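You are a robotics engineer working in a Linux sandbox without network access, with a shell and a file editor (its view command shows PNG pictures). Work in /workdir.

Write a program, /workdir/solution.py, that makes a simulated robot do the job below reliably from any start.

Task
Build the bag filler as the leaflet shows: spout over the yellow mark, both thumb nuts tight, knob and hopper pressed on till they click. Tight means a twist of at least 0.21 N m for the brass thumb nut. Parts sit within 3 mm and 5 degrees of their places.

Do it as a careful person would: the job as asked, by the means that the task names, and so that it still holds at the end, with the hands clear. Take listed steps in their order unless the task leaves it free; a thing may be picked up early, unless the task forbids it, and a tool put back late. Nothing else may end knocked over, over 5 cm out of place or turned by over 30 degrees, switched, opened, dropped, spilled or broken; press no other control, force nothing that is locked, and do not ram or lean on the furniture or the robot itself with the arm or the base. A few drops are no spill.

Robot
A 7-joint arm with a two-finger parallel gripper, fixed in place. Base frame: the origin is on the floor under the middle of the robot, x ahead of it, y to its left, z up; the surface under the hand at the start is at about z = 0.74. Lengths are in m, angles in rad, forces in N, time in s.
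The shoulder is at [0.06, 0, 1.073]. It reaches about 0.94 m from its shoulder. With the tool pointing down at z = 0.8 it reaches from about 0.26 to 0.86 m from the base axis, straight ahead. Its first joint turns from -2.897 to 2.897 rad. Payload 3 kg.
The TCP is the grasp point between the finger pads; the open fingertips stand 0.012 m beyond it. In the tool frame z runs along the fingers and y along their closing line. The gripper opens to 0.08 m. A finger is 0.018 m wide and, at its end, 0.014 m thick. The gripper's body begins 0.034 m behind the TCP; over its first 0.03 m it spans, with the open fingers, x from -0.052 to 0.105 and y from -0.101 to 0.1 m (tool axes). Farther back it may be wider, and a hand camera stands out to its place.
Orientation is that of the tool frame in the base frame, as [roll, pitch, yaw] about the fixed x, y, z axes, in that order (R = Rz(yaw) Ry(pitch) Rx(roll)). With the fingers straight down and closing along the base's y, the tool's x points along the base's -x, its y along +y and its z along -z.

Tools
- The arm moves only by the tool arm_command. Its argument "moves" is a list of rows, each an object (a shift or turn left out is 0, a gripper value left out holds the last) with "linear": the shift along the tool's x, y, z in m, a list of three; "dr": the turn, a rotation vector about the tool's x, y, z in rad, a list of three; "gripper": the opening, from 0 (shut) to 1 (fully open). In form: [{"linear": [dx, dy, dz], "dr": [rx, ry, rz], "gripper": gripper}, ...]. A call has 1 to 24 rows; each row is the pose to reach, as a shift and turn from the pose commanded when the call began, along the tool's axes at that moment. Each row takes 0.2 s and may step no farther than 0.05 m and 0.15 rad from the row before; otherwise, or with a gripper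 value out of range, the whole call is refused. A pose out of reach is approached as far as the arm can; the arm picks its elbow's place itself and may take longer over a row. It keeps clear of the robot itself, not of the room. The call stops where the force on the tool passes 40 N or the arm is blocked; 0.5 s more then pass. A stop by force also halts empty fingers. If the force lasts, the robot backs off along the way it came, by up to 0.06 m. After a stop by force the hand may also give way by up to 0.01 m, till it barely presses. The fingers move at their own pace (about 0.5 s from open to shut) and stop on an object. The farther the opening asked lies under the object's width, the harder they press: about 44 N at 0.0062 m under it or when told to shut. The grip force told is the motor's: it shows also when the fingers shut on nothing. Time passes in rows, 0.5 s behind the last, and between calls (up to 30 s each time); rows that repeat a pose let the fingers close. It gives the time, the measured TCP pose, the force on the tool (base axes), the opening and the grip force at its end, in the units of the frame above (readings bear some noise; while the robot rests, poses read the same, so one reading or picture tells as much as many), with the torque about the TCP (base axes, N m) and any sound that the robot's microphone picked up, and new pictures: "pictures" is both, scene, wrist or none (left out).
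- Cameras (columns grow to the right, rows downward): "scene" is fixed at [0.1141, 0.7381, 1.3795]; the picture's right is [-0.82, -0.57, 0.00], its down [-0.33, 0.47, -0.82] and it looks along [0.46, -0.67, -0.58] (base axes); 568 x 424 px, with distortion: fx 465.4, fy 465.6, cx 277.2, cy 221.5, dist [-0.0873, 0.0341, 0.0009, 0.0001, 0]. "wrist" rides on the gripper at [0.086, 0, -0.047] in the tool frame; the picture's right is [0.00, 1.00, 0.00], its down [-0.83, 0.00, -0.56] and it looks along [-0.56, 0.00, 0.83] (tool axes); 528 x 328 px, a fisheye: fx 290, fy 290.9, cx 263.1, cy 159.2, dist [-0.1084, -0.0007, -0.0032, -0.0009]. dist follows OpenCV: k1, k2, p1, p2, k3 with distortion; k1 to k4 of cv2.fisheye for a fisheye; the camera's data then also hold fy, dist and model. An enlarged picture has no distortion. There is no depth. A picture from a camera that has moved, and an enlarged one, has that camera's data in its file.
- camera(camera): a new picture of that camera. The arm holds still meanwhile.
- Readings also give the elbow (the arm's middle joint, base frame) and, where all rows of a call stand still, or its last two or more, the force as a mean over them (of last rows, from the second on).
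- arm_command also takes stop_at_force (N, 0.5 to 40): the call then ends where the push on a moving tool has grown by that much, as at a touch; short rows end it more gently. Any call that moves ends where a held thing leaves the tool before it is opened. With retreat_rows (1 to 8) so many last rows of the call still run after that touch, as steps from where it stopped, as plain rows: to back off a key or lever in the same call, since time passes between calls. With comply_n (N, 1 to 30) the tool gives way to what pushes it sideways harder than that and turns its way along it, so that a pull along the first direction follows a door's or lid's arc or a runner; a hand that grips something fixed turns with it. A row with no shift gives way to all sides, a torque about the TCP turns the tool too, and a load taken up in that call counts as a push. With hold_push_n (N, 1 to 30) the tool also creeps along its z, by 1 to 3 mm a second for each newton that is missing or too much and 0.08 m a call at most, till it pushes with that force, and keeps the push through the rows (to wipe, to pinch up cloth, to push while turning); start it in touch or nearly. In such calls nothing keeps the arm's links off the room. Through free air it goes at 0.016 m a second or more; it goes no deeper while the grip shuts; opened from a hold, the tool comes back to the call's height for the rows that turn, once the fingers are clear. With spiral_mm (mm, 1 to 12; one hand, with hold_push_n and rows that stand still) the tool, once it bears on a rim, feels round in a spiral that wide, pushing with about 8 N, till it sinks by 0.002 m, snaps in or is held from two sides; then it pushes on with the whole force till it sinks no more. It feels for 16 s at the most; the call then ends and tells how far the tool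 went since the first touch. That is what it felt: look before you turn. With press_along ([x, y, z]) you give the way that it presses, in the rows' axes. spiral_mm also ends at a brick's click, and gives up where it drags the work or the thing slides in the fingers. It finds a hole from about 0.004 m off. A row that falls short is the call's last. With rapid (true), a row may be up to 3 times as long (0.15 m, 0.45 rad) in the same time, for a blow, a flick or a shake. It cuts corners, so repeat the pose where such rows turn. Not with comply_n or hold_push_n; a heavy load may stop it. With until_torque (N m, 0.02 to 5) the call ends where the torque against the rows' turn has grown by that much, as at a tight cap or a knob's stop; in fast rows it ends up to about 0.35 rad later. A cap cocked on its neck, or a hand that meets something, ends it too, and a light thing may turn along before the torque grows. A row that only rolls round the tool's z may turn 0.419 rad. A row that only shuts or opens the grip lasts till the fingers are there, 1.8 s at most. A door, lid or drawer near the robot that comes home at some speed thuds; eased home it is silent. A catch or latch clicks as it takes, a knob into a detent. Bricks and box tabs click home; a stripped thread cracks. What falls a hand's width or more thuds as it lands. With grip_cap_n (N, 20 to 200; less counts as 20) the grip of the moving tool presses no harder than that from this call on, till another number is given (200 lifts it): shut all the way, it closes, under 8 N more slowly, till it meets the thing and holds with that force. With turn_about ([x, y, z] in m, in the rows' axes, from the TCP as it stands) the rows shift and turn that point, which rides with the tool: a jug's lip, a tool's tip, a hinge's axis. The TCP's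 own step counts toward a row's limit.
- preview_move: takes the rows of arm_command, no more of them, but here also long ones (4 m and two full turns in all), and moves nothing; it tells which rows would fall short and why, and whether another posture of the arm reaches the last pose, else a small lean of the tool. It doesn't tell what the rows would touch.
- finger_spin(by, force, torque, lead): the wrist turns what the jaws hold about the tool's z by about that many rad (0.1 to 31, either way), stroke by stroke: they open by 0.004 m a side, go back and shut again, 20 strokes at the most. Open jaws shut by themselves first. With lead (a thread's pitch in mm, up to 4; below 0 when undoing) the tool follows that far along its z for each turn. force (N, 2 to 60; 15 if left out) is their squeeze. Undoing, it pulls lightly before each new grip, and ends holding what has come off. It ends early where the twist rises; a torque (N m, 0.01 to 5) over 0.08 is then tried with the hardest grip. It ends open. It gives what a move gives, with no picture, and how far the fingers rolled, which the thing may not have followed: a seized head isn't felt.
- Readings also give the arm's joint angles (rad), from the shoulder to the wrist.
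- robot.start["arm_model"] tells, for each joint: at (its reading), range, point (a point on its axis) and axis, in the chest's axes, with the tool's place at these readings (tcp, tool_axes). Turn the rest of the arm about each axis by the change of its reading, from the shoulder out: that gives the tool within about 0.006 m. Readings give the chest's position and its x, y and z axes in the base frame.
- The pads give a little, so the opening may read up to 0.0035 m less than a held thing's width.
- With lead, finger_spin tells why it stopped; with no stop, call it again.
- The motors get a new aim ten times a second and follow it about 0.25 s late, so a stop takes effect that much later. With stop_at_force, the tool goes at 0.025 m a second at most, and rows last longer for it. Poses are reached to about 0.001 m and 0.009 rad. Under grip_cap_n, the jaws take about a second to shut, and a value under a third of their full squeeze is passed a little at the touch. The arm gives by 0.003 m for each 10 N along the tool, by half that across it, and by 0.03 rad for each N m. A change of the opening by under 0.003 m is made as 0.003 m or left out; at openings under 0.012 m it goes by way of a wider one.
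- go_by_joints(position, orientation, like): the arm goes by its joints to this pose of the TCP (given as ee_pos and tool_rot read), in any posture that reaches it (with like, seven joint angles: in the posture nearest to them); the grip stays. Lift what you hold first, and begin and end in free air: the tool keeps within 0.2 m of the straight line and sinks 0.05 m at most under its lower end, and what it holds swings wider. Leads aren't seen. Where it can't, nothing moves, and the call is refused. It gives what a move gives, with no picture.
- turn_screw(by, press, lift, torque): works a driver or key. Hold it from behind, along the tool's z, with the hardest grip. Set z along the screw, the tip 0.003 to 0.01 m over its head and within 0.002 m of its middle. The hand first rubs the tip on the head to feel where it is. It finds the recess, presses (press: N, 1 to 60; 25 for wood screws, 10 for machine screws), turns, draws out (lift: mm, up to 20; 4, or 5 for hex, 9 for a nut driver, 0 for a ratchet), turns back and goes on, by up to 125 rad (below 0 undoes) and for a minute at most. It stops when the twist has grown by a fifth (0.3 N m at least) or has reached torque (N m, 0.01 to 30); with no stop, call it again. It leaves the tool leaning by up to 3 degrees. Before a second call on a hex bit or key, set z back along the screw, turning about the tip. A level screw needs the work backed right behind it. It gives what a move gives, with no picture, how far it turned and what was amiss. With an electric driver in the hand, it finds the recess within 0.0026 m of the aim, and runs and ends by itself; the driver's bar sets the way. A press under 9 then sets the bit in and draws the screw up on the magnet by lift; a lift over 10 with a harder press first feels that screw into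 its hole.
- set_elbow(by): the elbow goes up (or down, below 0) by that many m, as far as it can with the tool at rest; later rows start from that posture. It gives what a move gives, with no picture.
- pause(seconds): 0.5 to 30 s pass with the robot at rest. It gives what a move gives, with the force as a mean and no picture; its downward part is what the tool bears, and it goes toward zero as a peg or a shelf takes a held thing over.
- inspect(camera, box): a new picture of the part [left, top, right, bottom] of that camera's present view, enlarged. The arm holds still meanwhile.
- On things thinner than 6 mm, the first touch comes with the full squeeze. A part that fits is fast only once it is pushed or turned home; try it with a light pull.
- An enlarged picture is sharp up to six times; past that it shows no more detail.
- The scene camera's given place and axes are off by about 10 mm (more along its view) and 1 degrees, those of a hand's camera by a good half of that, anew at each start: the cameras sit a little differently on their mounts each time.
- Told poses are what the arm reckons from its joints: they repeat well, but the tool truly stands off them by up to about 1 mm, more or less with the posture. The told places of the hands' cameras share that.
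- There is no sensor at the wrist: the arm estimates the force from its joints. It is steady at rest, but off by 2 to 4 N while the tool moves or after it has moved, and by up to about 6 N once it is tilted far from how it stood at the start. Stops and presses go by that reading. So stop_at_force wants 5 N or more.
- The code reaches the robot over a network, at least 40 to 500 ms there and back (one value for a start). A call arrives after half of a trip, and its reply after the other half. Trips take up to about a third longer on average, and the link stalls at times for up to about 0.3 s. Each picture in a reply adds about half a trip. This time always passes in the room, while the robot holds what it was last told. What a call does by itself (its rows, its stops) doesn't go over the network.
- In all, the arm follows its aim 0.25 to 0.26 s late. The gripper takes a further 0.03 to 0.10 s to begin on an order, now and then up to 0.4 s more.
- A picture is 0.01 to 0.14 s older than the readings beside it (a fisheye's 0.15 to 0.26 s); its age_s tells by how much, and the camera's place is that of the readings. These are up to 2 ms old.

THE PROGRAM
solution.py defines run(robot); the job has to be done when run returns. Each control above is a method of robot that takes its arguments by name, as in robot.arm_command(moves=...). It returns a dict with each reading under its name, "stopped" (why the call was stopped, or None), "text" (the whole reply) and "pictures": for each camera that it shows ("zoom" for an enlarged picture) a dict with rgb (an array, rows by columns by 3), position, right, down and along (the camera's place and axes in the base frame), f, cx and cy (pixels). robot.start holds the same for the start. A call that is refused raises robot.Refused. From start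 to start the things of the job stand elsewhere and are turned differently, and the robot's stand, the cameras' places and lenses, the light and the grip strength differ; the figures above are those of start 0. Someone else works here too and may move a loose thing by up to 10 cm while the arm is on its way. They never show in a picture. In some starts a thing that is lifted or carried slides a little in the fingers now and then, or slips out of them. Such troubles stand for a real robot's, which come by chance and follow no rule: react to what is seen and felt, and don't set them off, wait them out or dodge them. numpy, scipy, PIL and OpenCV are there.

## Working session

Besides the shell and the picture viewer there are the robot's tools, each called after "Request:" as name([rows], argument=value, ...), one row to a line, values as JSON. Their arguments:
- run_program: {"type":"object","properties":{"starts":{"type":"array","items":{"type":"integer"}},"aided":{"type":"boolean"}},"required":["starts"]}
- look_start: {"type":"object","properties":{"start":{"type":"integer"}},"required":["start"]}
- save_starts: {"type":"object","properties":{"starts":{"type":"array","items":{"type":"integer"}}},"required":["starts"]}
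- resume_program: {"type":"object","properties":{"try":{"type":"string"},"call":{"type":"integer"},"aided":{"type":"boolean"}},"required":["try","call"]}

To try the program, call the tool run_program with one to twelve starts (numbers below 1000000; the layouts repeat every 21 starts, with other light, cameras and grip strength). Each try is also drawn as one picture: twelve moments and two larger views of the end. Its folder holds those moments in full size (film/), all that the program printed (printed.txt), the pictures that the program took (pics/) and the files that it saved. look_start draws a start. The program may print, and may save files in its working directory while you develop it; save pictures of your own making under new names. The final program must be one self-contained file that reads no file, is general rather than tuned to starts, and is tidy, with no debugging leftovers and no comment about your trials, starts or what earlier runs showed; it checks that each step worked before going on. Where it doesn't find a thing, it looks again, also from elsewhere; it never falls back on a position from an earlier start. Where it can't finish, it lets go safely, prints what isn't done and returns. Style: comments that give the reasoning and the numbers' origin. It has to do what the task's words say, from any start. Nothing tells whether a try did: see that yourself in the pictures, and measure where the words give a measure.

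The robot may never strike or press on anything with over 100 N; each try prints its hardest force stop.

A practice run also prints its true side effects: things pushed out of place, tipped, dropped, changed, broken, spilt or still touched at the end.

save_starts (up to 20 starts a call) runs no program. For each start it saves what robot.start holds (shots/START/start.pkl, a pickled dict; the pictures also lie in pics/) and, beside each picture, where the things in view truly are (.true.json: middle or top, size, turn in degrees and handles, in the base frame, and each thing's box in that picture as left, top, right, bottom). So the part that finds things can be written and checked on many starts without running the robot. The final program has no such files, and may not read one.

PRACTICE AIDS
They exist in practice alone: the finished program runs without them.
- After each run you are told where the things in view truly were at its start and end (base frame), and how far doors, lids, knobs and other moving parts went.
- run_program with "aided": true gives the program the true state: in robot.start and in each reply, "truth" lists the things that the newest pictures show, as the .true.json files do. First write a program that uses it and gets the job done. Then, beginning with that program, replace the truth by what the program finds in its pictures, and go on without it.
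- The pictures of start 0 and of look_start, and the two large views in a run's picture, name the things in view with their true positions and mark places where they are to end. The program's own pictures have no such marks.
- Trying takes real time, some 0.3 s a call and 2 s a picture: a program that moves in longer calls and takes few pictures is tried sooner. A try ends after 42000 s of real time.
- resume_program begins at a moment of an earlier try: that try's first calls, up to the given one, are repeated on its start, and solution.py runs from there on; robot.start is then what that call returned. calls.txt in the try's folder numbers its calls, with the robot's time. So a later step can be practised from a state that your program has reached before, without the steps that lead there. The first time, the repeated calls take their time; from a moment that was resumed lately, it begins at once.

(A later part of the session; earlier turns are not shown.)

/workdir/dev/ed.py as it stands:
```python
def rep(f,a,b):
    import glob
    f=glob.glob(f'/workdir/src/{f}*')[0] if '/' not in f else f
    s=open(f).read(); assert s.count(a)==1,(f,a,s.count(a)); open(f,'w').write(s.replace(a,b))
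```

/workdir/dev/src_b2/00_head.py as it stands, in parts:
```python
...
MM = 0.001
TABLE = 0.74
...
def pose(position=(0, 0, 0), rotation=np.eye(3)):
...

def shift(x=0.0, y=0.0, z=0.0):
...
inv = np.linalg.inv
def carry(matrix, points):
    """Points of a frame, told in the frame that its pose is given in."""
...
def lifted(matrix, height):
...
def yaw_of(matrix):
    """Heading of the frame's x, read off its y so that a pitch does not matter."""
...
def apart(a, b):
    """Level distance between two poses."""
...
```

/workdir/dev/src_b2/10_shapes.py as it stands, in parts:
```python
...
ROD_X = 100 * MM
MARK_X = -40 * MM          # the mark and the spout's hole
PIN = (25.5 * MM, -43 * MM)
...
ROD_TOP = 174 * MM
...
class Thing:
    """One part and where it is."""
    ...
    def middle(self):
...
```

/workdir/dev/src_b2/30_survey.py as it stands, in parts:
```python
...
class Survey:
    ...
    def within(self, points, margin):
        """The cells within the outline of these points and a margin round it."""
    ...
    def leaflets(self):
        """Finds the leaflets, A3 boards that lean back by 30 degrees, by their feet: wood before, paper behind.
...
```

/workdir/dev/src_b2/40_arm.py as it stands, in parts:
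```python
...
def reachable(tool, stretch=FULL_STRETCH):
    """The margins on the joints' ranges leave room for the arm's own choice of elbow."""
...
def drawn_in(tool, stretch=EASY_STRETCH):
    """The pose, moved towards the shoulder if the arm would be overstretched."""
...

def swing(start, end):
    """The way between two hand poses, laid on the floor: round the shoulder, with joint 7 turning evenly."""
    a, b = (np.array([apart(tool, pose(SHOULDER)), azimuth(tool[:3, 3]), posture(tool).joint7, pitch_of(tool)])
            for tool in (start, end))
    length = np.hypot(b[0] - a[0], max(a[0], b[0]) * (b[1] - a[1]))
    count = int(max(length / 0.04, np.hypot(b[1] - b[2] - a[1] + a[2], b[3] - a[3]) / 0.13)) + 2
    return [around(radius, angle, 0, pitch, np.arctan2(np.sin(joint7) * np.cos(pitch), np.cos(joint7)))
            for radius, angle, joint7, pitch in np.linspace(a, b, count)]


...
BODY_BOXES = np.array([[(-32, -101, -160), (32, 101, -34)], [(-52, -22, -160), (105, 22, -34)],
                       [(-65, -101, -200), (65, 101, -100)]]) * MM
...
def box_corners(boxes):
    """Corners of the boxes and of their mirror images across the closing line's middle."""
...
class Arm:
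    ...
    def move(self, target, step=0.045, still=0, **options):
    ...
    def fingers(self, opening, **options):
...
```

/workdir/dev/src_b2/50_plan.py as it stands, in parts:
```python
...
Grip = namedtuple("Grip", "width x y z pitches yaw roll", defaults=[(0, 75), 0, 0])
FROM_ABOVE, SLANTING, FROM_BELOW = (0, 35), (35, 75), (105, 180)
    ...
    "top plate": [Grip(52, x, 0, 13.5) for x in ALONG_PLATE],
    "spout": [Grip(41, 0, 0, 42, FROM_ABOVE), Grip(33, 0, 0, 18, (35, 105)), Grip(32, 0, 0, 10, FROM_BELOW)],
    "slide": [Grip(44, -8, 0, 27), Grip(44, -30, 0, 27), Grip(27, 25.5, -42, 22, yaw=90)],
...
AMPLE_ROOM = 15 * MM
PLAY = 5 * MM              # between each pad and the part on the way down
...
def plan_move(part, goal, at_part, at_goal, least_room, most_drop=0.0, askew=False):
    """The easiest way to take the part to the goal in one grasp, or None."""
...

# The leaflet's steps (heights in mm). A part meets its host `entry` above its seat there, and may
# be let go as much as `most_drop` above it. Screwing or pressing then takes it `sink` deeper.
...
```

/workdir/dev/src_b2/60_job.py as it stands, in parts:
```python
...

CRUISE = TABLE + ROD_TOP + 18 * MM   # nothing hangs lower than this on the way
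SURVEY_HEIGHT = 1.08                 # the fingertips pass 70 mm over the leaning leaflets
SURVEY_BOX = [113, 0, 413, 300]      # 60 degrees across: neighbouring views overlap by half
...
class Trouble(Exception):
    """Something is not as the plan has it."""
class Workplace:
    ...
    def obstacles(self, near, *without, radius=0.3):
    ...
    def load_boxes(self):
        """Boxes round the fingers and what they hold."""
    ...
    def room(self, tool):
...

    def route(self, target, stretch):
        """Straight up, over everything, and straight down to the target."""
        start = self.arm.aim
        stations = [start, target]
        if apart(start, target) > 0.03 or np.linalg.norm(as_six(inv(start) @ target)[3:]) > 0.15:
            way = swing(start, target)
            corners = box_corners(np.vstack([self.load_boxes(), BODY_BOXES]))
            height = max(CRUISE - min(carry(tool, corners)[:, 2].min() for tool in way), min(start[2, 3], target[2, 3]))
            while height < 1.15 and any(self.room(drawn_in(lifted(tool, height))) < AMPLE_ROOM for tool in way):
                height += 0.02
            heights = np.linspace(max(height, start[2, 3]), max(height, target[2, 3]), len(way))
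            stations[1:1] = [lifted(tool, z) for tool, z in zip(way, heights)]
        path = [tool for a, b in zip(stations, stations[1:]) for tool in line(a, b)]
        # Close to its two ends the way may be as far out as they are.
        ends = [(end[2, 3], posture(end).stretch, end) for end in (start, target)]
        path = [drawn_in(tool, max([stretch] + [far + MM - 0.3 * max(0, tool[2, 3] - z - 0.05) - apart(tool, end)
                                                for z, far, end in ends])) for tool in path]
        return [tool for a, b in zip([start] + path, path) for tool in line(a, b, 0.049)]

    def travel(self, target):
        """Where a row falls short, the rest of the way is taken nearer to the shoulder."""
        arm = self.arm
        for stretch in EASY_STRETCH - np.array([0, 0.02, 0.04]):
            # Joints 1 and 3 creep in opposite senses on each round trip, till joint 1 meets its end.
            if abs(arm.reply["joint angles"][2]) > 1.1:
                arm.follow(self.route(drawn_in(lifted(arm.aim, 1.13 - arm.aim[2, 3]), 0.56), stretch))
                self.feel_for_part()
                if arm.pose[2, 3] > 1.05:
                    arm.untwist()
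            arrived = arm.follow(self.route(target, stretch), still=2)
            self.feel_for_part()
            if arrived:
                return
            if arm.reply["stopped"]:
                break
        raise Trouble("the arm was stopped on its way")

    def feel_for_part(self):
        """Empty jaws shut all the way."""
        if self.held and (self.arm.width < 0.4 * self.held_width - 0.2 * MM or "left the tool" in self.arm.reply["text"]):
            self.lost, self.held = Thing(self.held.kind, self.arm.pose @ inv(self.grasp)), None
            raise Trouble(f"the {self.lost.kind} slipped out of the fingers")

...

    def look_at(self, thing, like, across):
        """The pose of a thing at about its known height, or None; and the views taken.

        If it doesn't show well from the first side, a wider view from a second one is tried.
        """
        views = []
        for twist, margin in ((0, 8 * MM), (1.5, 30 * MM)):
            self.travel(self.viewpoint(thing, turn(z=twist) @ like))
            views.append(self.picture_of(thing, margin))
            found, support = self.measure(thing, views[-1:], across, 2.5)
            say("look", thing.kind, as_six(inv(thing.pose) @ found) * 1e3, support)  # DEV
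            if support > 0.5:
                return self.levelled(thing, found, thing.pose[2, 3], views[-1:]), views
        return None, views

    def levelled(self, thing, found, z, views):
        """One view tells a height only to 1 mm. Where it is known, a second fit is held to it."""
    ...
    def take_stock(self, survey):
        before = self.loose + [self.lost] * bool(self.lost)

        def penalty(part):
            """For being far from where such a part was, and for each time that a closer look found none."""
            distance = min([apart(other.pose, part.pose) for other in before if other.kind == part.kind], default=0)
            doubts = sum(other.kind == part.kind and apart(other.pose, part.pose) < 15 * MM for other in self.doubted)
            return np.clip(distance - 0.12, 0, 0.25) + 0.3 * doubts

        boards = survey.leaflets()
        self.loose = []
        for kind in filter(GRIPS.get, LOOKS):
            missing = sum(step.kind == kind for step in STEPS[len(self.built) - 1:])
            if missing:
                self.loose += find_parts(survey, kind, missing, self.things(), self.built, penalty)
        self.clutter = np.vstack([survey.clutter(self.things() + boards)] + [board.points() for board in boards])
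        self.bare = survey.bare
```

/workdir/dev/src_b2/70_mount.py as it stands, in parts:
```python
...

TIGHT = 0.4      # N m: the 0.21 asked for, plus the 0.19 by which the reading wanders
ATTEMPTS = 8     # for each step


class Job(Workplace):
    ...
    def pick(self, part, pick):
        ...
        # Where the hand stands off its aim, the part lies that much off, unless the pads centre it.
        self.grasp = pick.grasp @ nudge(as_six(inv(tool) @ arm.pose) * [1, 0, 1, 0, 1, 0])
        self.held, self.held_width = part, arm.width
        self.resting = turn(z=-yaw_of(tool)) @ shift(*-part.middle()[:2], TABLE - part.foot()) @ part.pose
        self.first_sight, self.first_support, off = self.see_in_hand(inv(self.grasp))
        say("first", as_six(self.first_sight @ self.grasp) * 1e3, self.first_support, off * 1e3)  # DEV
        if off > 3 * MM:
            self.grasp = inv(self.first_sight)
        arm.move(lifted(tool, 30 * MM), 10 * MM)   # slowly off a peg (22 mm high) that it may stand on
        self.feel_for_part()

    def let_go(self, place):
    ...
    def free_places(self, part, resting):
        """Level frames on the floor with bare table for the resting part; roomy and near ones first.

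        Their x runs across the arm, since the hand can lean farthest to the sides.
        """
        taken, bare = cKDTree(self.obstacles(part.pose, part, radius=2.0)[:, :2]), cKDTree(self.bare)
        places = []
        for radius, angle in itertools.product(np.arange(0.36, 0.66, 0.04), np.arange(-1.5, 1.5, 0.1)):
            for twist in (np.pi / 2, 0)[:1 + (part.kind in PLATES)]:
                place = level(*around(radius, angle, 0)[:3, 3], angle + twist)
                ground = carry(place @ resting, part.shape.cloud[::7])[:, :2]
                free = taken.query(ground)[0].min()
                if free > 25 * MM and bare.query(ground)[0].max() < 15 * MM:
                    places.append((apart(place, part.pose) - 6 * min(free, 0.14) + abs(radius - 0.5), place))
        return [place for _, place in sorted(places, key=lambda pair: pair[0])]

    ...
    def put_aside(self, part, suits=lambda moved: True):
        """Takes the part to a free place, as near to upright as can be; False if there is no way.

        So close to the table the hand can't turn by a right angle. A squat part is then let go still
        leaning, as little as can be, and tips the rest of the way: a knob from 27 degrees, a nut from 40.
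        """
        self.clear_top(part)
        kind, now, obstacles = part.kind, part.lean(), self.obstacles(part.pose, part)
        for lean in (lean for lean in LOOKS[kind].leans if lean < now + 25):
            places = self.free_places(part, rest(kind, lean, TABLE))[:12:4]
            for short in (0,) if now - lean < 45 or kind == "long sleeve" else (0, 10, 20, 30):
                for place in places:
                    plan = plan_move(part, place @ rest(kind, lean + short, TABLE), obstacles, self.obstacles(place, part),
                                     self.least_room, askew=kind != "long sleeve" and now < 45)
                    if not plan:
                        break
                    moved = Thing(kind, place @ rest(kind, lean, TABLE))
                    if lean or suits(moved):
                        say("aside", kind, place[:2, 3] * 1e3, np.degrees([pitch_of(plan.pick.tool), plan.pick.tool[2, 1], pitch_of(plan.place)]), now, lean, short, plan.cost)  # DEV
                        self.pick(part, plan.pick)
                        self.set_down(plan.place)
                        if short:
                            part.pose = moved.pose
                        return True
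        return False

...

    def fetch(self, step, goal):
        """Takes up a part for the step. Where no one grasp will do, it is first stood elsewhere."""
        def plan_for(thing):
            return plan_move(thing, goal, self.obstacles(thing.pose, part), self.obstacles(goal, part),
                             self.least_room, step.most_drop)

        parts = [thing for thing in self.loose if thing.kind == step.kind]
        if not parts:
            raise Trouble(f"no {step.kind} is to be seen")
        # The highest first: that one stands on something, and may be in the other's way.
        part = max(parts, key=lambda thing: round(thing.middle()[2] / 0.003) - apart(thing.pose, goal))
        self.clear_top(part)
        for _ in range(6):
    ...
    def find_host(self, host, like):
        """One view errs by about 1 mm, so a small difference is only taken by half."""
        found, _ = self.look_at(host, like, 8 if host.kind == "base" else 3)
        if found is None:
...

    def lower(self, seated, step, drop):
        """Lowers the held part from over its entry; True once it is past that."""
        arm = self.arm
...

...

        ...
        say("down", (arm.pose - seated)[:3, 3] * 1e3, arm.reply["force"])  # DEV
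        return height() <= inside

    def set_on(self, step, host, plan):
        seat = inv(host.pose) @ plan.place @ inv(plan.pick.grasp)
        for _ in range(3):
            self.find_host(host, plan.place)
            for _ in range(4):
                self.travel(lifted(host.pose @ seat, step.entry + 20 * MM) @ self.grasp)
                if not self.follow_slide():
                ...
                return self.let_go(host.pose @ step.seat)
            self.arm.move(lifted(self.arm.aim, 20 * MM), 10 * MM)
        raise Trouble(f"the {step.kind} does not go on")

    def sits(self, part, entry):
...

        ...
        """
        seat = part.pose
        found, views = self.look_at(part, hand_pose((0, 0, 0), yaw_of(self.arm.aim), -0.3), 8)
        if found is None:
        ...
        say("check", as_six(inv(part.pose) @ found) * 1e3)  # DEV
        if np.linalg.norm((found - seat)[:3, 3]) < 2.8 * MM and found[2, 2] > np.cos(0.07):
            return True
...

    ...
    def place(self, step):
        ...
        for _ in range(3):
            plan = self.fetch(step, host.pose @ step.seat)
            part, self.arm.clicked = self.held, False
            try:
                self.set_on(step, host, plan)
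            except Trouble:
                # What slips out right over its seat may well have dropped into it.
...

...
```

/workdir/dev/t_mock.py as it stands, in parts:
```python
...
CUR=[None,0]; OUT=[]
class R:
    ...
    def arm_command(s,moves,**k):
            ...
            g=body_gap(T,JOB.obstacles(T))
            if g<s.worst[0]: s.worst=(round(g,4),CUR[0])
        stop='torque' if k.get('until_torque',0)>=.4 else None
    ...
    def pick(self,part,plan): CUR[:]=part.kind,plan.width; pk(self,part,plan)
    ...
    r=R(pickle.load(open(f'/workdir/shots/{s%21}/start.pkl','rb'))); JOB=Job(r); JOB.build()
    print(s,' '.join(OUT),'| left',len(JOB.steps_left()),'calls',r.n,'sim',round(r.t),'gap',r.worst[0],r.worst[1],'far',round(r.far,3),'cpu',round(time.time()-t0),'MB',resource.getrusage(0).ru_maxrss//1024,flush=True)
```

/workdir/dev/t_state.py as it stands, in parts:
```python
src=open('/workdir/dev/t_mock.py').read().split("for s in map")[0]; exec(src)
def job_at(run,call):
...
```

```bash
cd /workdir && python3 - <<'E'
exec(open('/workdir/dev/ed.py').read())
# --- low carry
rep('40','def swing(start, end):','def swing(start, end, step):')
rep('40','length / 0.04,','length / step,')
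rep('60','''CRUISE = TABLE + ROD_TOP + 18 * MM   # nothing hangs lower than this on the way
''','''CRUISE = TABLE + ROD_TOP + 18 * MM   # the empty hand keeps above this on its way
SKIM = TABLE + 45 * MM               # a load keeps above this, which clears the pegs and the small parts
SKIM_ROOM = 25 * MM                  # the arm lags behind its aim and so cuts corners by up to 10 mm
OWN_AREA = 0.66                      # this job's parts lie so near its base; other jobs' parts look alike
''')
rep('60','''            way = swing(start, target)
            corners = box_corners(np.vstack([self.load_boxes(), BODY_BOXES]))
            height = max(CRUISE - min(carry(tool, corners)[:, 2].min() for tool in way), min(start[2, 3], target[2, 3]))
            while height < 1.15 and any(self.room(drawn_in(lifted(tool, height))) < AMPLE_ROOM for tool in way):
                height += 0.02
            heights = np.linspace(max(height, start[2, 3]), max(height, target[2, 3]), len(way))
            stations[1:1] = [lifted(tool, z) for tool, z in zip(way, heights)]
''','''            way = swing(start, target, 0.025 if self.held else 0.04)
            stations[1:1] = map(lifted, way, self.heights(way, start[2, 3], target[2, 3]))
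''')
rep('60','''    def route(self, target, stretch):
        """Straight up, over everything, and straight down to the target."""
''','''    def heights(self, way, first, last):
        """The empty hand flies over everything. A load rises only for what is in its way: should it
        slip out, a short fall leaves it standing, while after a long one it may roll off the table."""
        corners = box_corners(np.vstack([self.load_boxes(), BODY_BOXES]))
        hangs = [-carry(tool, corners)[:, 2].min() for tool in way]
        top = max(CRUISE + max(hangs), min(first, last))
        while top < 1.15 and any(self.room(drawn_in(lifted(tool, top))) < AMPLE_ROOM for tool in way):
            top += 0.02
        if not self.held:
            return np.linspace(max(top, first), max(top, last), len(way))

        def lowest(tool, hang):
            levels = np.linspace(top, SKIM + hang, 12)
            for z, lower in zip(levels, levels[1:]):
                below = drawn_in(lifted(tool, lower))
                if not reachable(below) or self.room(below) < SKIM_ROOM:
                    return z
            return levels[-1]

        return ndimage.maximum_filter1d(list(map(lowest, way, hangs)), 3)

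    def route(self, target, stretch):
        """Straight up, across, and straight down to the target."""
''')
rep('60','if abs(arm.reply["joint angles"][2]) > 1.1:','if abs(arm.reply["joint angles"][2]) > 1.1 and not self.held:')
rep('60','''0.56), stretch))
                self.feel_for_part()
''','''0.56), stretch))
''')
rep('60','''        """Empty jaws shut all the way."""
        if self.held and (self.arm.width < 0.4 * self.held_width - 0.2 * MM or "left the tool" in self.arm.reply["text"]):
            self.lost, self.held = Thing(self.held.kind, self.arm.pose @ inv(self.grasp)), None
''','''        """Jaws that lose their part shut further, maybe on a rod, so they are opened before any move."""
        if self.held and (self.arm.width < 0.6 * self.held_width - 0.5 * MM or "left the tool" in self.arm.reply["text"]):
            self.lost, self.held = Thing(self.held.kind, self.arm.pose @ inv(self.grasp)), None
            self.arm.fingers(self.held_width + PLAY)
''')
rep('60','''        boards = survey.leaflets()
''','''        boards = survey.leaflets()
        survey.on_table &= survey.within(self.built[0].middle()[None], OWN_AREA)
''')
rep('60','''    def look_at(self, thing, like, across):
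        """The pose of a thing at about its known height, or None; and the views taken.

        If it doesn't show well from the first side, a wider view from a second one is tried.
        """
        views = []
''','''    def look_at(self, thing, like, across, expected):
        """The pose of a thing at about its known height, or None; and the views taken.

        If it doesn't show well, or is farther off than expected, a wider view from a second side is tried.
        """
        views, seen = [], None
''')
rep('60','''                return self.levelled(thing, found, thing.pose[2, 3], views[-1:]), views
        return None, views
''','''                seen = self.levelled(thing, found, thing.pose[2, 3], views[-1:])
                if apart(seen, thing.pose) < expected:
                    break
        return seen, views
''')
# --- mount
rep('70','''        arm.move(lifted(tool, 30 * MM), 10 * MM)   # slowly off a peg (22 mm high) that it may stand on
        self.feel_for_part()
''','''        # Slowly off a peg (22 mm high) that it may stand on. No part weighs over 3 N, and none is forced.
        free = arm.move(lifted(tool, 30 * MM), 10 * MM, stop_at_force=25)
        self.feel_for_part()
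        if not free:
            self.let_go(part.pose)
            self.doubted.append(part)
            raise Trouble(f"the {part.kind} does not come up")
''')
rep('70','''if free > 25 * MM and bare''','''if free > 25 * MM and apart(place, self.built[0].pose) < OWN_AREA - 0.1 and bare''')
rep('70','''    def fetch(self, step, goal):
        """Takes up a part for the step. Where no one grasp will do, it is first stood elsewhere."""
        def plan_for(thing):
            return plan_move(thing, goal, self.obstacles(thing.pose, part), self.obstacles(goal, part),
                             self.least_room, step.most_drop)
''','''    def prepare(self, step, goal):
        """A part for the step and a plan for it. Where no one grasp will do, it is first stood elsewhere."""
        def plan_for(thing):
            plans = (plan_move(thing, goal, self.obstacles(thing.pose, part), self.obstacles(goal, part),
                               self.least_room, drop * MM) for drop in step.drops)
            return next(filter(None, plans), None)
''')
rep('70','''                self.pick(part, plan.pick)
                return plan
''','''                return part, plan
''')
rep('70','''self.look_at(host, like, 8 if host.kind == "base" else 3)''','''self.look_at(host, like, 8 if host.kind == "base" else 3, 3 * MM)''')
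rep('70','''        """Lowers the held part from over its entry; True once it is past that."""''','''        """Lowers the held part from over its entry; True if it gets to where it is to be let go."""''')
rep('70','''        return height() <= inside

    def set_on(self, step, host, plan):
        seat = inv(host.pose) @ plan.place @ inv(plan.pick.grasp)
        for _ in range(3):
            self.find_host(host, plan.place)
            for _ in range(4):
''','''        return height() <= min(inside, drop + 10 * MM)

    def set_on(self, step, host, seat, plan):
        for attempt in range(3):
            if attempt:
                self.find_host(host, plan.place)
            for _ in range(4):
''')
rep('70','''            self.arm.move(lifted(self.arm.aim, 20 * MM), 10 * MM)
        raise Trouble(f"the {step.kind} does not go on")''','''            above = (lifted(host.pose @ seat, step.entry + 20 * MM) @ self.grasp)[2, 3]
            self.arm.move(lifted(self.arm.aim, above - self.arm.aim[2, 3]), 10 * MM)
        raise Trouble(f"the {step.kind} does not go on")''')
rep('70','''yaw_of(self.arm.aim), -0.3), 8)''','''yaw_of(self.arm.aim), -0.3), 8, SEATED)''')
rep('70','''< 2.8 * MM and found''','''< SEATED and found''')
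rep('70','''TIGHT = 0.4      # N m: the 0.21 asked for, plus the 0.19 by which the reading wanders
ATTEMPTS = 8     # for each step
''','''TIGHT = 0.4         # N m: the 0.21 asked for, plus the 0.19 by which the reading wanders
SEATED = 2.8 * MM   # within the 3 mm asked for
ATTEMPTS = 8        # for each step
''')
rep('70','''            plan = self.fetch(step, host.pose @ step.seat)
            part, self.arm.clicked = self.held, False
            try:
                self.set_on(step, host, plan)
''','''            part, plan = self.prepare(step, host.pose @ step.seat)
            seat = inv(host.pose) @ plan.place @ inv(plan.pick.grasp)   # turned as suits the hand
            self.find_host(host, plan.place)
            self.pick(part, plan.pick)
            self.arm.clicked = False
            try:
                self.set_on(step, host, seat, plan)
''')
rep('50','''Grip(41, 0, 0, 42, FROM_ABOVE)''','''Grip(41, 0, 0, 46.5, FROM_ABOVE)''')
s=open('/workdir/src/50_plan.py').read()
i=s.index("# The leaflet's steps")
s=s[:i]+'''# The leaflet's steps (heights in mm). A part meets its host `entry` above its seat there. It may be
# let go as high above it as the first of `drops` that leaves the hand room: the spout's thin flange
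# can wedge in its hole after a longer fall. Screwing or pressing then takes a part `sink` deeper.
Step = namedtuple("Step", "kind host seat entry sink drops")
STEPS = [Step(kind, host, shift(x, y, z * MM), entry * MM, sink * MM, drops)
         for kind, host, x, y, z, entry, sink, *drops in (
    ("long sleeve", "base", -ROD_X, 0, 14, 160, 0, 50),
    ("long sleeve", "base", ROD_X, 0, 14, 160, 0, 50),
    ("bed", "base", 0, 0, 109, 65, 0, 26),
    ("spout", "bed", MARK_X, 0, -31.5, 41, 0, 13, 18, 27),
    ("short sleeve", "base", -ROD_X, 0, 119, 55, 0, 20),
    ("short sleeve", "base", ROD_X, 0, 119, 55, 0, 20),
    ("slide", "bed", 0, 0, 10, 6, 0, 2),
    ("top plate", "base", 0, 0, 146, 28, 0, 0),
    ("nut", "base", -ROD_X, 0, 163, 11, 7, 3),
    ("nut", "base", ROD_X, 0, 163, 11, 7, 3),
    ("knob", "slide", *PIN, 20, 12, 2, 3),
    ("hopper", "top plate", 0, 0, 1.5, 8.5, 1.5, 0),
    ("lid", "hopper", 0, 0, 71.5, 6, 0, 0))]
'''
open('/workdir/src/50_plan.py','w').write(s)
rep('/workdir/dev/t_mock.py',"            if g<s.worst[0]","            if JOB.held and len(moves)>6 and not k and np.linalg.norm(d[:2] if abs(T[2,2])>.99 else (T[:3,:3]@d[:3])[:2])>.005: s.low.append(carry(T@inv(JOB.grasp),JOB.held.shape.cloud)[:,2].min()-TABLE); s.lr=min(s.lr,(round(JOB.room(T),3),CUR[0]))\n            if g<s.worst[0]")
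rep('/workdir/dev/t_mock.py',"s.far=0","s.far=0; s.low=[]; s.lr=(1,'')")
rep('/workdir/dev/t_mock.py',"'far',round","'carry',len(r.low),np.histogram(r.low,[0,.06,.1,.15,1])[0],r.lr,'far',round")
E
export OMP_NUM_THREADS=1; (timeout 560 python3 dev/t_mock.py 22 23 24 25 > dev/a.txt 2>&1 &); timeout 560 python3 dev/t_mock.py 35 37 31 39 > dev/b.txt 2>&1; sleep 15; cat dev/a.txt dev/b.txt | sed 's/(c[^)]*)//g'
```

```text
22 lon0/0d36 lon0/0d36 bed20/20 spo30/30d13 sho0/0 sho0/0 sli10/10 top25/25 nut-5/-5 nut-15/-15 kno0/0 hop0/0 lid0/0 | left 0 calls 255 sim 616 gap 0.0023 slide carry 171 [ 12  15  26 118] (np.float64(0.018), 'hopper') far 0.711 cpu 61 MB 105
23 lon0/0d36 lon0/0d36 bed0/0 spo30/30d13 sho0/0 sho-5/-5 sli0/0 top0/0 nut0/0 nut5/5 kno-5/-5 hop0/0 lid0/0 | left 0 calls 254 sim 607 gap 0.003 long sleeve carry 195 [ 22  14  28 131] (np.float64(0.018), 'bed') far 0.707 cpu 53 MB 105
24 lon0/0d36 lon0/0d36 bed0/0 spo-30/-30d13 sho0/0 sho0/0 sli0/0 top0/0 nut-10/-10 nut0/0 kno0/0 hop0/0 lid0/0 | left 0 calls 254 sim 610 gap 0.003 long sleeve carry 201 [ 47  26  21 107] (np.float64(0.018), 'bed') far 0.694 cpu 49 MB 105
25 lon0/0d36 lon0/0d36 bed20/20 spo-30/-30d13 sho-5/-5 sho-10/-10 ASIDE-hop[-0. -0. -0.] sli-5/-5 top0/0 nut0/0 nut-5/-5 kno0/0 hop0/0 lid0/0 | left 0 calls 269 sim 632 gap 0.0028 bed carry 208 [ 28  16  31 133] (np.float64(0.018), 'hopper') far 0.663 cpu 82 MB 106
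35 lon-10/-10d36 lon-5/-5d36 bed5/5d11 spo-30/-30d13 sho0/0 sho0/0 sli0/0 top0/0 nut-10/-10 nut0/0 kno-10/-10 hop-10/-10 lid0/0 | left 0 calls 256 sim 600 gap 0.0029 long sleeve carry 183 [  9  17  22 135] (np.float64(0.018), 'bed') far 0.714 cpu 56 MB 104
37 lon0/0d36 lon-10/-10d36 bed0/0 spo30/30d13 sho0/0 sho0/0 sli10/10 top15/15 nut5/5 nut5/5 kno0/0 hop0/0 lid0/0 | left 0 calls 255 sim 616 gap 0.0029 long sleeve carry 207 [ 16  20  37 134] (np.float64(0.018), 'bed') far 0.714 cpu 50 MB 104
31 lon0/0d36 lon0/0d36 bed0/0 spo-30/-30d13 sho-5/-5 ASIDE-top[10.  0. 10.] ASIDE-sho[30. -0. 15.] sho35/-55 sli5/5 top0/0 nut-5/-5 nut-10/-10 kno0/0 hop0/0 lid0/0 | left 0 calls 281 sim 658 gap 0.003 long sleeve carry 224 [ 19  34  27 144] (np.float64(0.018), 'bed') far 0.704 cpu 76 MB 107
39 lon-5/-5d36 lon0/0d36 bed0/0d20 spo30/30d13 sho0/0 sho0/0 sli-5/-5 top0/0 nut-5/-5 ASIDE-nut[-15.   8. -15.] nut0/0 kno0/0 hop0/0 lid0/0 | left 0 calls 263 sim 624 gap 0.003 long sleeve carry 214 [ 28  21  31 134] (np.float64(0.018), 'bed') far 0.709 cpu 57 MB 108
```

```bash
cd /workdir && ls && wc -l src/*.py
```

```text
ana.py
build.py
dev
mont.py
pics
runs
shots
solution.py
src
start0
   113 src/00_head.py
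   197 src/10_shapes.py
   244 src/20_vision.py
   323 src/30_survey.py
   208 src/40_arm.py
   178 src/50_plan.py
   269 src/60_job.py
   440 src/70_mount.py
  1972 total
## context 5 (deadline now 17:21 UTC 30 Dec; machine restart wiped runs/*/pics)
dev build logs to runs/*/log.txt; dev/ed.py rep(); dev/t_fall.py = mock with fallen parts; rough_pick added
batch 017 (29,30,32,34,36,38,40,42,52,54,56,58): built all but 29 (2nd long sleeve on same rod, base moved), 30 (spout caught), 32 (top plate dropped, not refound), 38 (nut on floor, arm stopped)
```

```bash
cd /workdir && cat src/00_head.py src/10_shapes.py
```

```text
"""Builds the bag filler in the order of its leaflet.

The hand camera is first calibrated on the frame of the yellow mark. A survey from above gives
the rough places of the parts and a height map of all that the hand has to keep clear of. Each
part is then measured from near by, picked, measured again in the fingers, set on with a force
guard, and looked at in its place before the next one is fetched.

Frames: poses are 4x4 matrices. A part's origin is the middle of its underside, z up. The base's
x runs through its rods, with the mark on the -x side; the leaflet looks at it from -y.
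Lengths are in m unless a name or comment says mm.
"""
import copy
import itertools
from collections import namedtuple

import cv2
import numpy as np
from scipy import ndimage
from scipy.optimize import least_squares
from scipy.spatial import cKDTree
from scipy.spatial.transform import Rotation

MM = 0.001
TABLE = 0.74


# ---------------------------------------------------------------------------------------------
# Poses
# ---------------------------------------------------------------------------------------------

def pose(position=(0, 0, 0), rotation=np.eye(3)):
    matrix = np.eye(4)
    matrix[:3, :3] = rotation
    matrix[:3, 3] = position
    return matrix


def shift(x=0.0, y=0.0, z=0.0):
    return pose((x, y, z))


def turn(x=0.0, y=0.0, z=0.0):
    """A turn by this rotation vector."""
    return pose(rotation=Rotation.from_rotvec([x, y, z]).as_matrix())


def nudge(six):
    """Shift and rotation vector as a pose; also takes a stack of them."""
    six = np.asarray(six, float)
    matrix = np.zeros(six.shape[:-1] + (4, 4))
    matrix[..., :3, :3] = Rotation.from_rotvec(six[..., 3:]).as_matrix()
    matrix[..., :3, 3] = six[..., :3]
    matrix[..., 3, 3] = 1
    return matrix


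def as_six(matrix):
    return np.r_[matrix[:3, 3], Rotation.from_matrix(matrix[:3, :3]).as_rotvec()]


inv = np.linalg.inv


def carry(matrix, points):
    """Points of a frame, told in the frame that its pose is given in."""
    return np.asarray(points) @ matrix[:3, :3].T + matrix[:3, 3]


def lifted(matrix, height):
    return shift(z=height) @ matrix


def level(x, y, z, yaw=0.0):
    return shift(x, y, z) @ turn(z=yaw)


def backed_off(tool, height):
    """The tool drawn back along its own axis till it has risen by this much."""
    return tool @ shift(z=height / tool[2, 2])


def yaw_of(matrix):
    """Heading of the frame's x, read off its y so that a pitch does not matter."""
    return np.arctan2(-matrix[0, 1], matrix[1, 1])


def pitch_of(tool):
    return np.arctan2(tool[2, 0], -tool[2, 2])


def wrap(angle):
    return (angle + np.pi) % (2 * np.pi) - np.pi


def unit(vectors):
    return vectors / (np.linalg.norm(vectors, axis=-1, keepdims=True) + 1e-12)


def apart(a, b):
    """Level distance between two poses."""
    return np.linalg.norm(a[:2, 3] - b[:2, 3])


def hand_pose(position, yaw, pitch=0.0):
    """Fingers down, the camera behind them as seen along yaw; pitch > 0 lifts the camera."""
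    return level(*position, yaw) @ turn(y=pitch) @ turn(y=np.pi)


def line(start, end, step=0.045):
    """Poses on the straight way, at most a step and 0.14 rad apart (rows may be 0.05 m, 0.15 rad)."""
    six = as_six(inv(start) @ end)
    count = int(max(np.linalg.norm(six[:3]) / step, np.linalg.norm(six[3:]) / 0.14)) + 1
    return list(start @ nudge(six * np.arange(1, count + 1)[:, None] / count))

# ---------------------------------------------------------------------------------------------
# Shapes. All sizes are in mm, measured on enlarged pictures of the parts.
# Each piece tells its edges (points and directions) as seen from an eye, its inside and its surface.
# ---------------------------------------------------------------------------------------------

def circle(radius, z, centre):
    angles = np.linspace(0, 2 * np.pi, int(np.clip(radius / MM * 3, 32, 90)), endpoint=False)
    c, s = np.cos(angles), np.sin(angles)
    return np.c_[radius * c, radius * s, z + 0 * c] + centre, np.c_[-s, c, 0 * c]


def segment(a, b):
    count = int(np.clip(np.linalg.norm(b - a) / (3 * MM), 2, 40))
    share = (np.arange(count)[:, None] + 0.5) / count
    return a + share * (b - a), np.tile(unit(b - a), (count, 1))


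class Turned:
    """A body of revolution: its outline as (radius, height), and the circles that show as edges."""

    def __init__(self, outline, circles, at=(0, 0), rounded=False):
        self.outline = np.array(outline, float).reshape(-1, 2) * MM
        self.centre = np.array([*at, 0.0]) * MM
        self.rounded = rounded
        self.circles = [circle(r * MM, z * MM, self.centre) for r, z in circles]

    def edges(self, eye):
        found = list(self.circles)
        eye = eye - self.centre
        towards = np.arctan2(eye[1], eye[0])
        last = None
        for a, b in zip(self.outline[:-1], self.outline[1:]):
            # The silhouette lies where the surface normal is square to the line of sight.
            outward, upward = unit(np.array([b[1] - a[1], a[0] - b[0]]))
            cosine = (outward * a[0] + upward * (a[1] - eye[2])) / (outward * np.hypot(*eye[:2]) + 1e-9)
            if abs(cosine) < 1 and b[1] - a[1] > MM:
                for angle in towards + np.array([-1, 1]) * np.arccos(cosine):
                    ends = [np.array([r * np.cos(angle), r * np.sin(angle), z]) + self.centre for r, z in (a, b)]
                    found.append(segment(*ends))
            if self.rounded and last is not None:
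                # Between two bands it runs along their common circle.
                points, directions = circle(*a, self.centre)
                facing = directions[:, 1] * np.cos(towards) - directions[:, 0] * np.sin(towards)
                between = (facing - last) * (facing - cosine) < 0
                found.append((points[between], directions[between]))
            last = cosine
        return found

    def holds(self, points, margin):
        points = points - self.centre
        radii, heights = self.outline.T
        z = points[..., 2]
        return ((np.hypot(points[..., 0], points[..., 1]) < np.interp(z, heights, radii) + margin)
                & (z > heights[0] - margin) & (z < heights[-1] + margin))

    def cloud(self):
        if not len(self.outline):
            return np.zeros((0, 3))
        radii, heights = self.outline.T
        rings = [(np.interp(z, heights, radii), z) for z in np.r_[heights, np.arange(heights[0], heights[-1], 0.012)]]
        rings += [(r, heights[-1]) for r in np.arange(0, radii[-1], 0.008)]
        return np.vstack([circle(r, z, self.centre)[0][::2] for r, z in rings])


class Block:
    """A box, or with no height a printed rectangle. Only its level edges are sharp enough to use."""

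    def __init__(self, x, y, z, underside=True, bore=(0, 0)):
        self.low, self.high = np.array([x, y, z], float).T * MM
        self.bore_x, self.bore_radius = np.array(bore) * MM
        self.lines = []
        for height in {self.high[2], self.low[2] if underside else self.high[2]}:
            corners = np.array([[x[i] * MM, y[j] * MM, height] for i, j in ((0, 0), (1, 0), (1, 1), (0, 1))])
            self.lines += [segment(corners[k - 1], corners[k]) for k in range(4)]

    def edges(self, eye):
        return self.lines

    def holds(self, points, margin):
        return (np.all((points > self.low - margin) & (points < self.high + margin), axis=-1)
                & (np.hypot(points[..., 0] - self.bore_x, points[..., 1]) >= self.bore_radius))

    def cloud(self):
        axes = [np.linspace(a, b, int((b - a) / 0.008) + 2) for a, b in zip(self.low, self.high)]
        return np.stack(np.meshgrid(*axes), -1).reshape(-1, 3)


def hole(radius, z, x=0):
    return Turned([], [(radius, z)], (x, 0))


class Shape:
    def __init__(self, *pieces):
        self.pieces = pieces
        self.clouds = {piece: cloud for piece in pieces if len(cloud := piece.cloud())}
        self.solids = [(piece, cloud.min(0), cloud.max(0)) for piece, cloud in self.clouds.items()]
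        self.cloud = np.vstack(list(self.clouds.values()))   # for the clearance checks
        self.low, self.high = self.cloud.min(0), self.cloud.max(0)
        self.height = self.high[2]
        self.middle = (self.low + self.high) / 2
        self.corners = np.array(list(itertools.product(*zip(self.low, self.high))))

    def grown(self, margin):
        return self.corners + np.sign(self.corners - self.middle) * margin

    def holds(self, points, margin=0.0):
        return np.any([piece.holds(points, margin) for piece, _, _ in self.solids], axis=0)

    def hides(self, points, eye):
        """Which points lie behind the shape; the margin lets grazing lines of sight pass."""
        hidden = np.zeros(len(points), bool)
        rays = unit(eye - points) + 1e-12
        for piece, low, high in self.solids:
            bounds = (np.array([low, high])[:, None] - points) / rays
            enter = np.maximum(bounds.min(0).max(1), 0.7 * MM)
            leave = np.minimum(bounds.max(0).min(1), np.linalg.norm(eye - points, axis=1))
            near = (enter < leave) & ~hidden
            steps = enter[near, None] + (leave - enter)[near, None] * np.linspace(0, 1, 24) ** 1.5
            hidden[near] = piece.holds(points[near, None] + rays[near, None] * steps[..., None], -0.25 * MM).any(1)
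        return hidden

    def edges(self, eye):
        points, directions = map(np.vstack, zip(*(e for piece in self.pieces for e in piece.edges(eye))))
        seen = ~self.hides(points, eye)
        return points[seen], directions[seen]


ROD_X = 100 * MM
MARK_X = -40 * MM          # the mark and the spout's hole
PIN = (25.5 * MM, -43 * MM)
BASE_TOP = 14 * MM
ROD_TOP = 174 * MM
MARK_ON_BASE = shift(MARK_X, 0, BASE_TOP)
THREAD_PITCH = 1.25 * MM   # M8


def mark_lines(x, z):
    """The two sides of the mark's black line, and the mark's own edge."""
    return [Block((x - a, x + a), (-b, b), (z, z)) for a, b in ((30.5, 20.5), (31.6, 21.6), (35, 25))]


def rod(x):
    return Turned([(4, 14), (4, 171.5), (3, 174)], [(3, 174)], (x, 0))


def sleeve(height):
    return Shape(Turned([(10, 0), (10, height)], [(10, 0), (4.55, 0), (9.9, height), (4.55, height)]))


SHAPES = {
    "leaflet": Shape(Block((-210, 210), (0, 297), (0, 0))),
    "mark": Shape(*mark_lines(0, 0)),
    "base": Shape(Block((-125, 125), (-50, 50), (2, 14)), rod(-100), rod(100), *mark_lines(-40, 14)),
    "long sleeve": sleeve(95),
    "short sleeve": sleeve(27),
    "bed": Shape(Block((-118, 118), (-28, 28), (0, 10), bore=(-40, 19.5)),
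                 Block((-84, 84), (23, 28), (9, 16), False), Block((-84, 84), (-28, -23), (9, 16), False),
                 hole(4.75, 10, -100), hole(4.75, 10, 100), hole(21.2, 10, -40)),
    "spout": Shape(Turned([(15, 0), (17, 35.5), (20.5, 39.5)], [(15, 0), (20.4, 39.5), (16.4, 39.5)])),
    "slide": Shape(Block((-69, 69), (-22, 22), (0, 26)), Block((12, 39), (-56, -21), (10, 20), False),
                   hole(16, 26, -20), Turned([(4, 20), (4, 31), (3, 32)], [(4, 31), (3, 32)], (25.5, -43))),
    "top plate": Shape(Block((-118, 118), (-26, 26), (0, 10), bore=(0, 19)),
                       hole(4.75, 10, -100), hole(4.75, 10, 100), hole(19, 8.3)),
    "nut": Shape(Turned([(9, 0), (9, 4.9), (14.6, 5), (14.6, 16)],
                        [(4.3, 0), (9, 0), (14.6, 5), (14.5, 16), (4.3, 16)])),
    "knob": Shape(Turned([(9, 0), (9, 7), (12.3, 15), (13.4, 21), (12.4, 26.5), (7.5, 30.5), (0, 31.7)],
                         [(9, 0)], rounded=True)),
    "hopper": Shape(Turned([(18.7, 0), (18.7, 7.9), (24, 8), (24, 23), (45.5, 50), (45, 78)],
                           [(18.7, 0), (24, 8), (45, 78), (42, 78)])),
    "lid": Shape(Turned([(41, 0), (41, 5.9), (47, 6), (47, 9.9), (8, 10), (8, 19.9), (12, 20), (12, 32)],
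                        [(46.6, 6), (46.6, 10), (11.6, 20), (11.3, 31.7)])),
}


class Thing:
    """One part and where it is."""

    def __init__(self, kind, place):
        self.kind, self.shape, self.pose = kind, SHAPES[kind], place

    def points(self):
        return carry(self.pose, self.shape.cloud)

    def middle(self):
        return carry(self.pose, self.shape.middle)

    def foot(self):
        return self.points()[:, 2].min()

    def lean(self):
        """Degrees off upright; a sleeve is the same at both ends."""
        cosine = abs(self.pose[2, 2]) if "sleeve" in self.kind else self.pose[2, 2]
        return np.degrees(np.arccos(np.clip(cosine, -1, 1)))

    def hides(self, points, view):
        return self.shape.hides(carry(inv(self.pose), points), (inv(self.pose) @ view.pose)[:3, 3])
```

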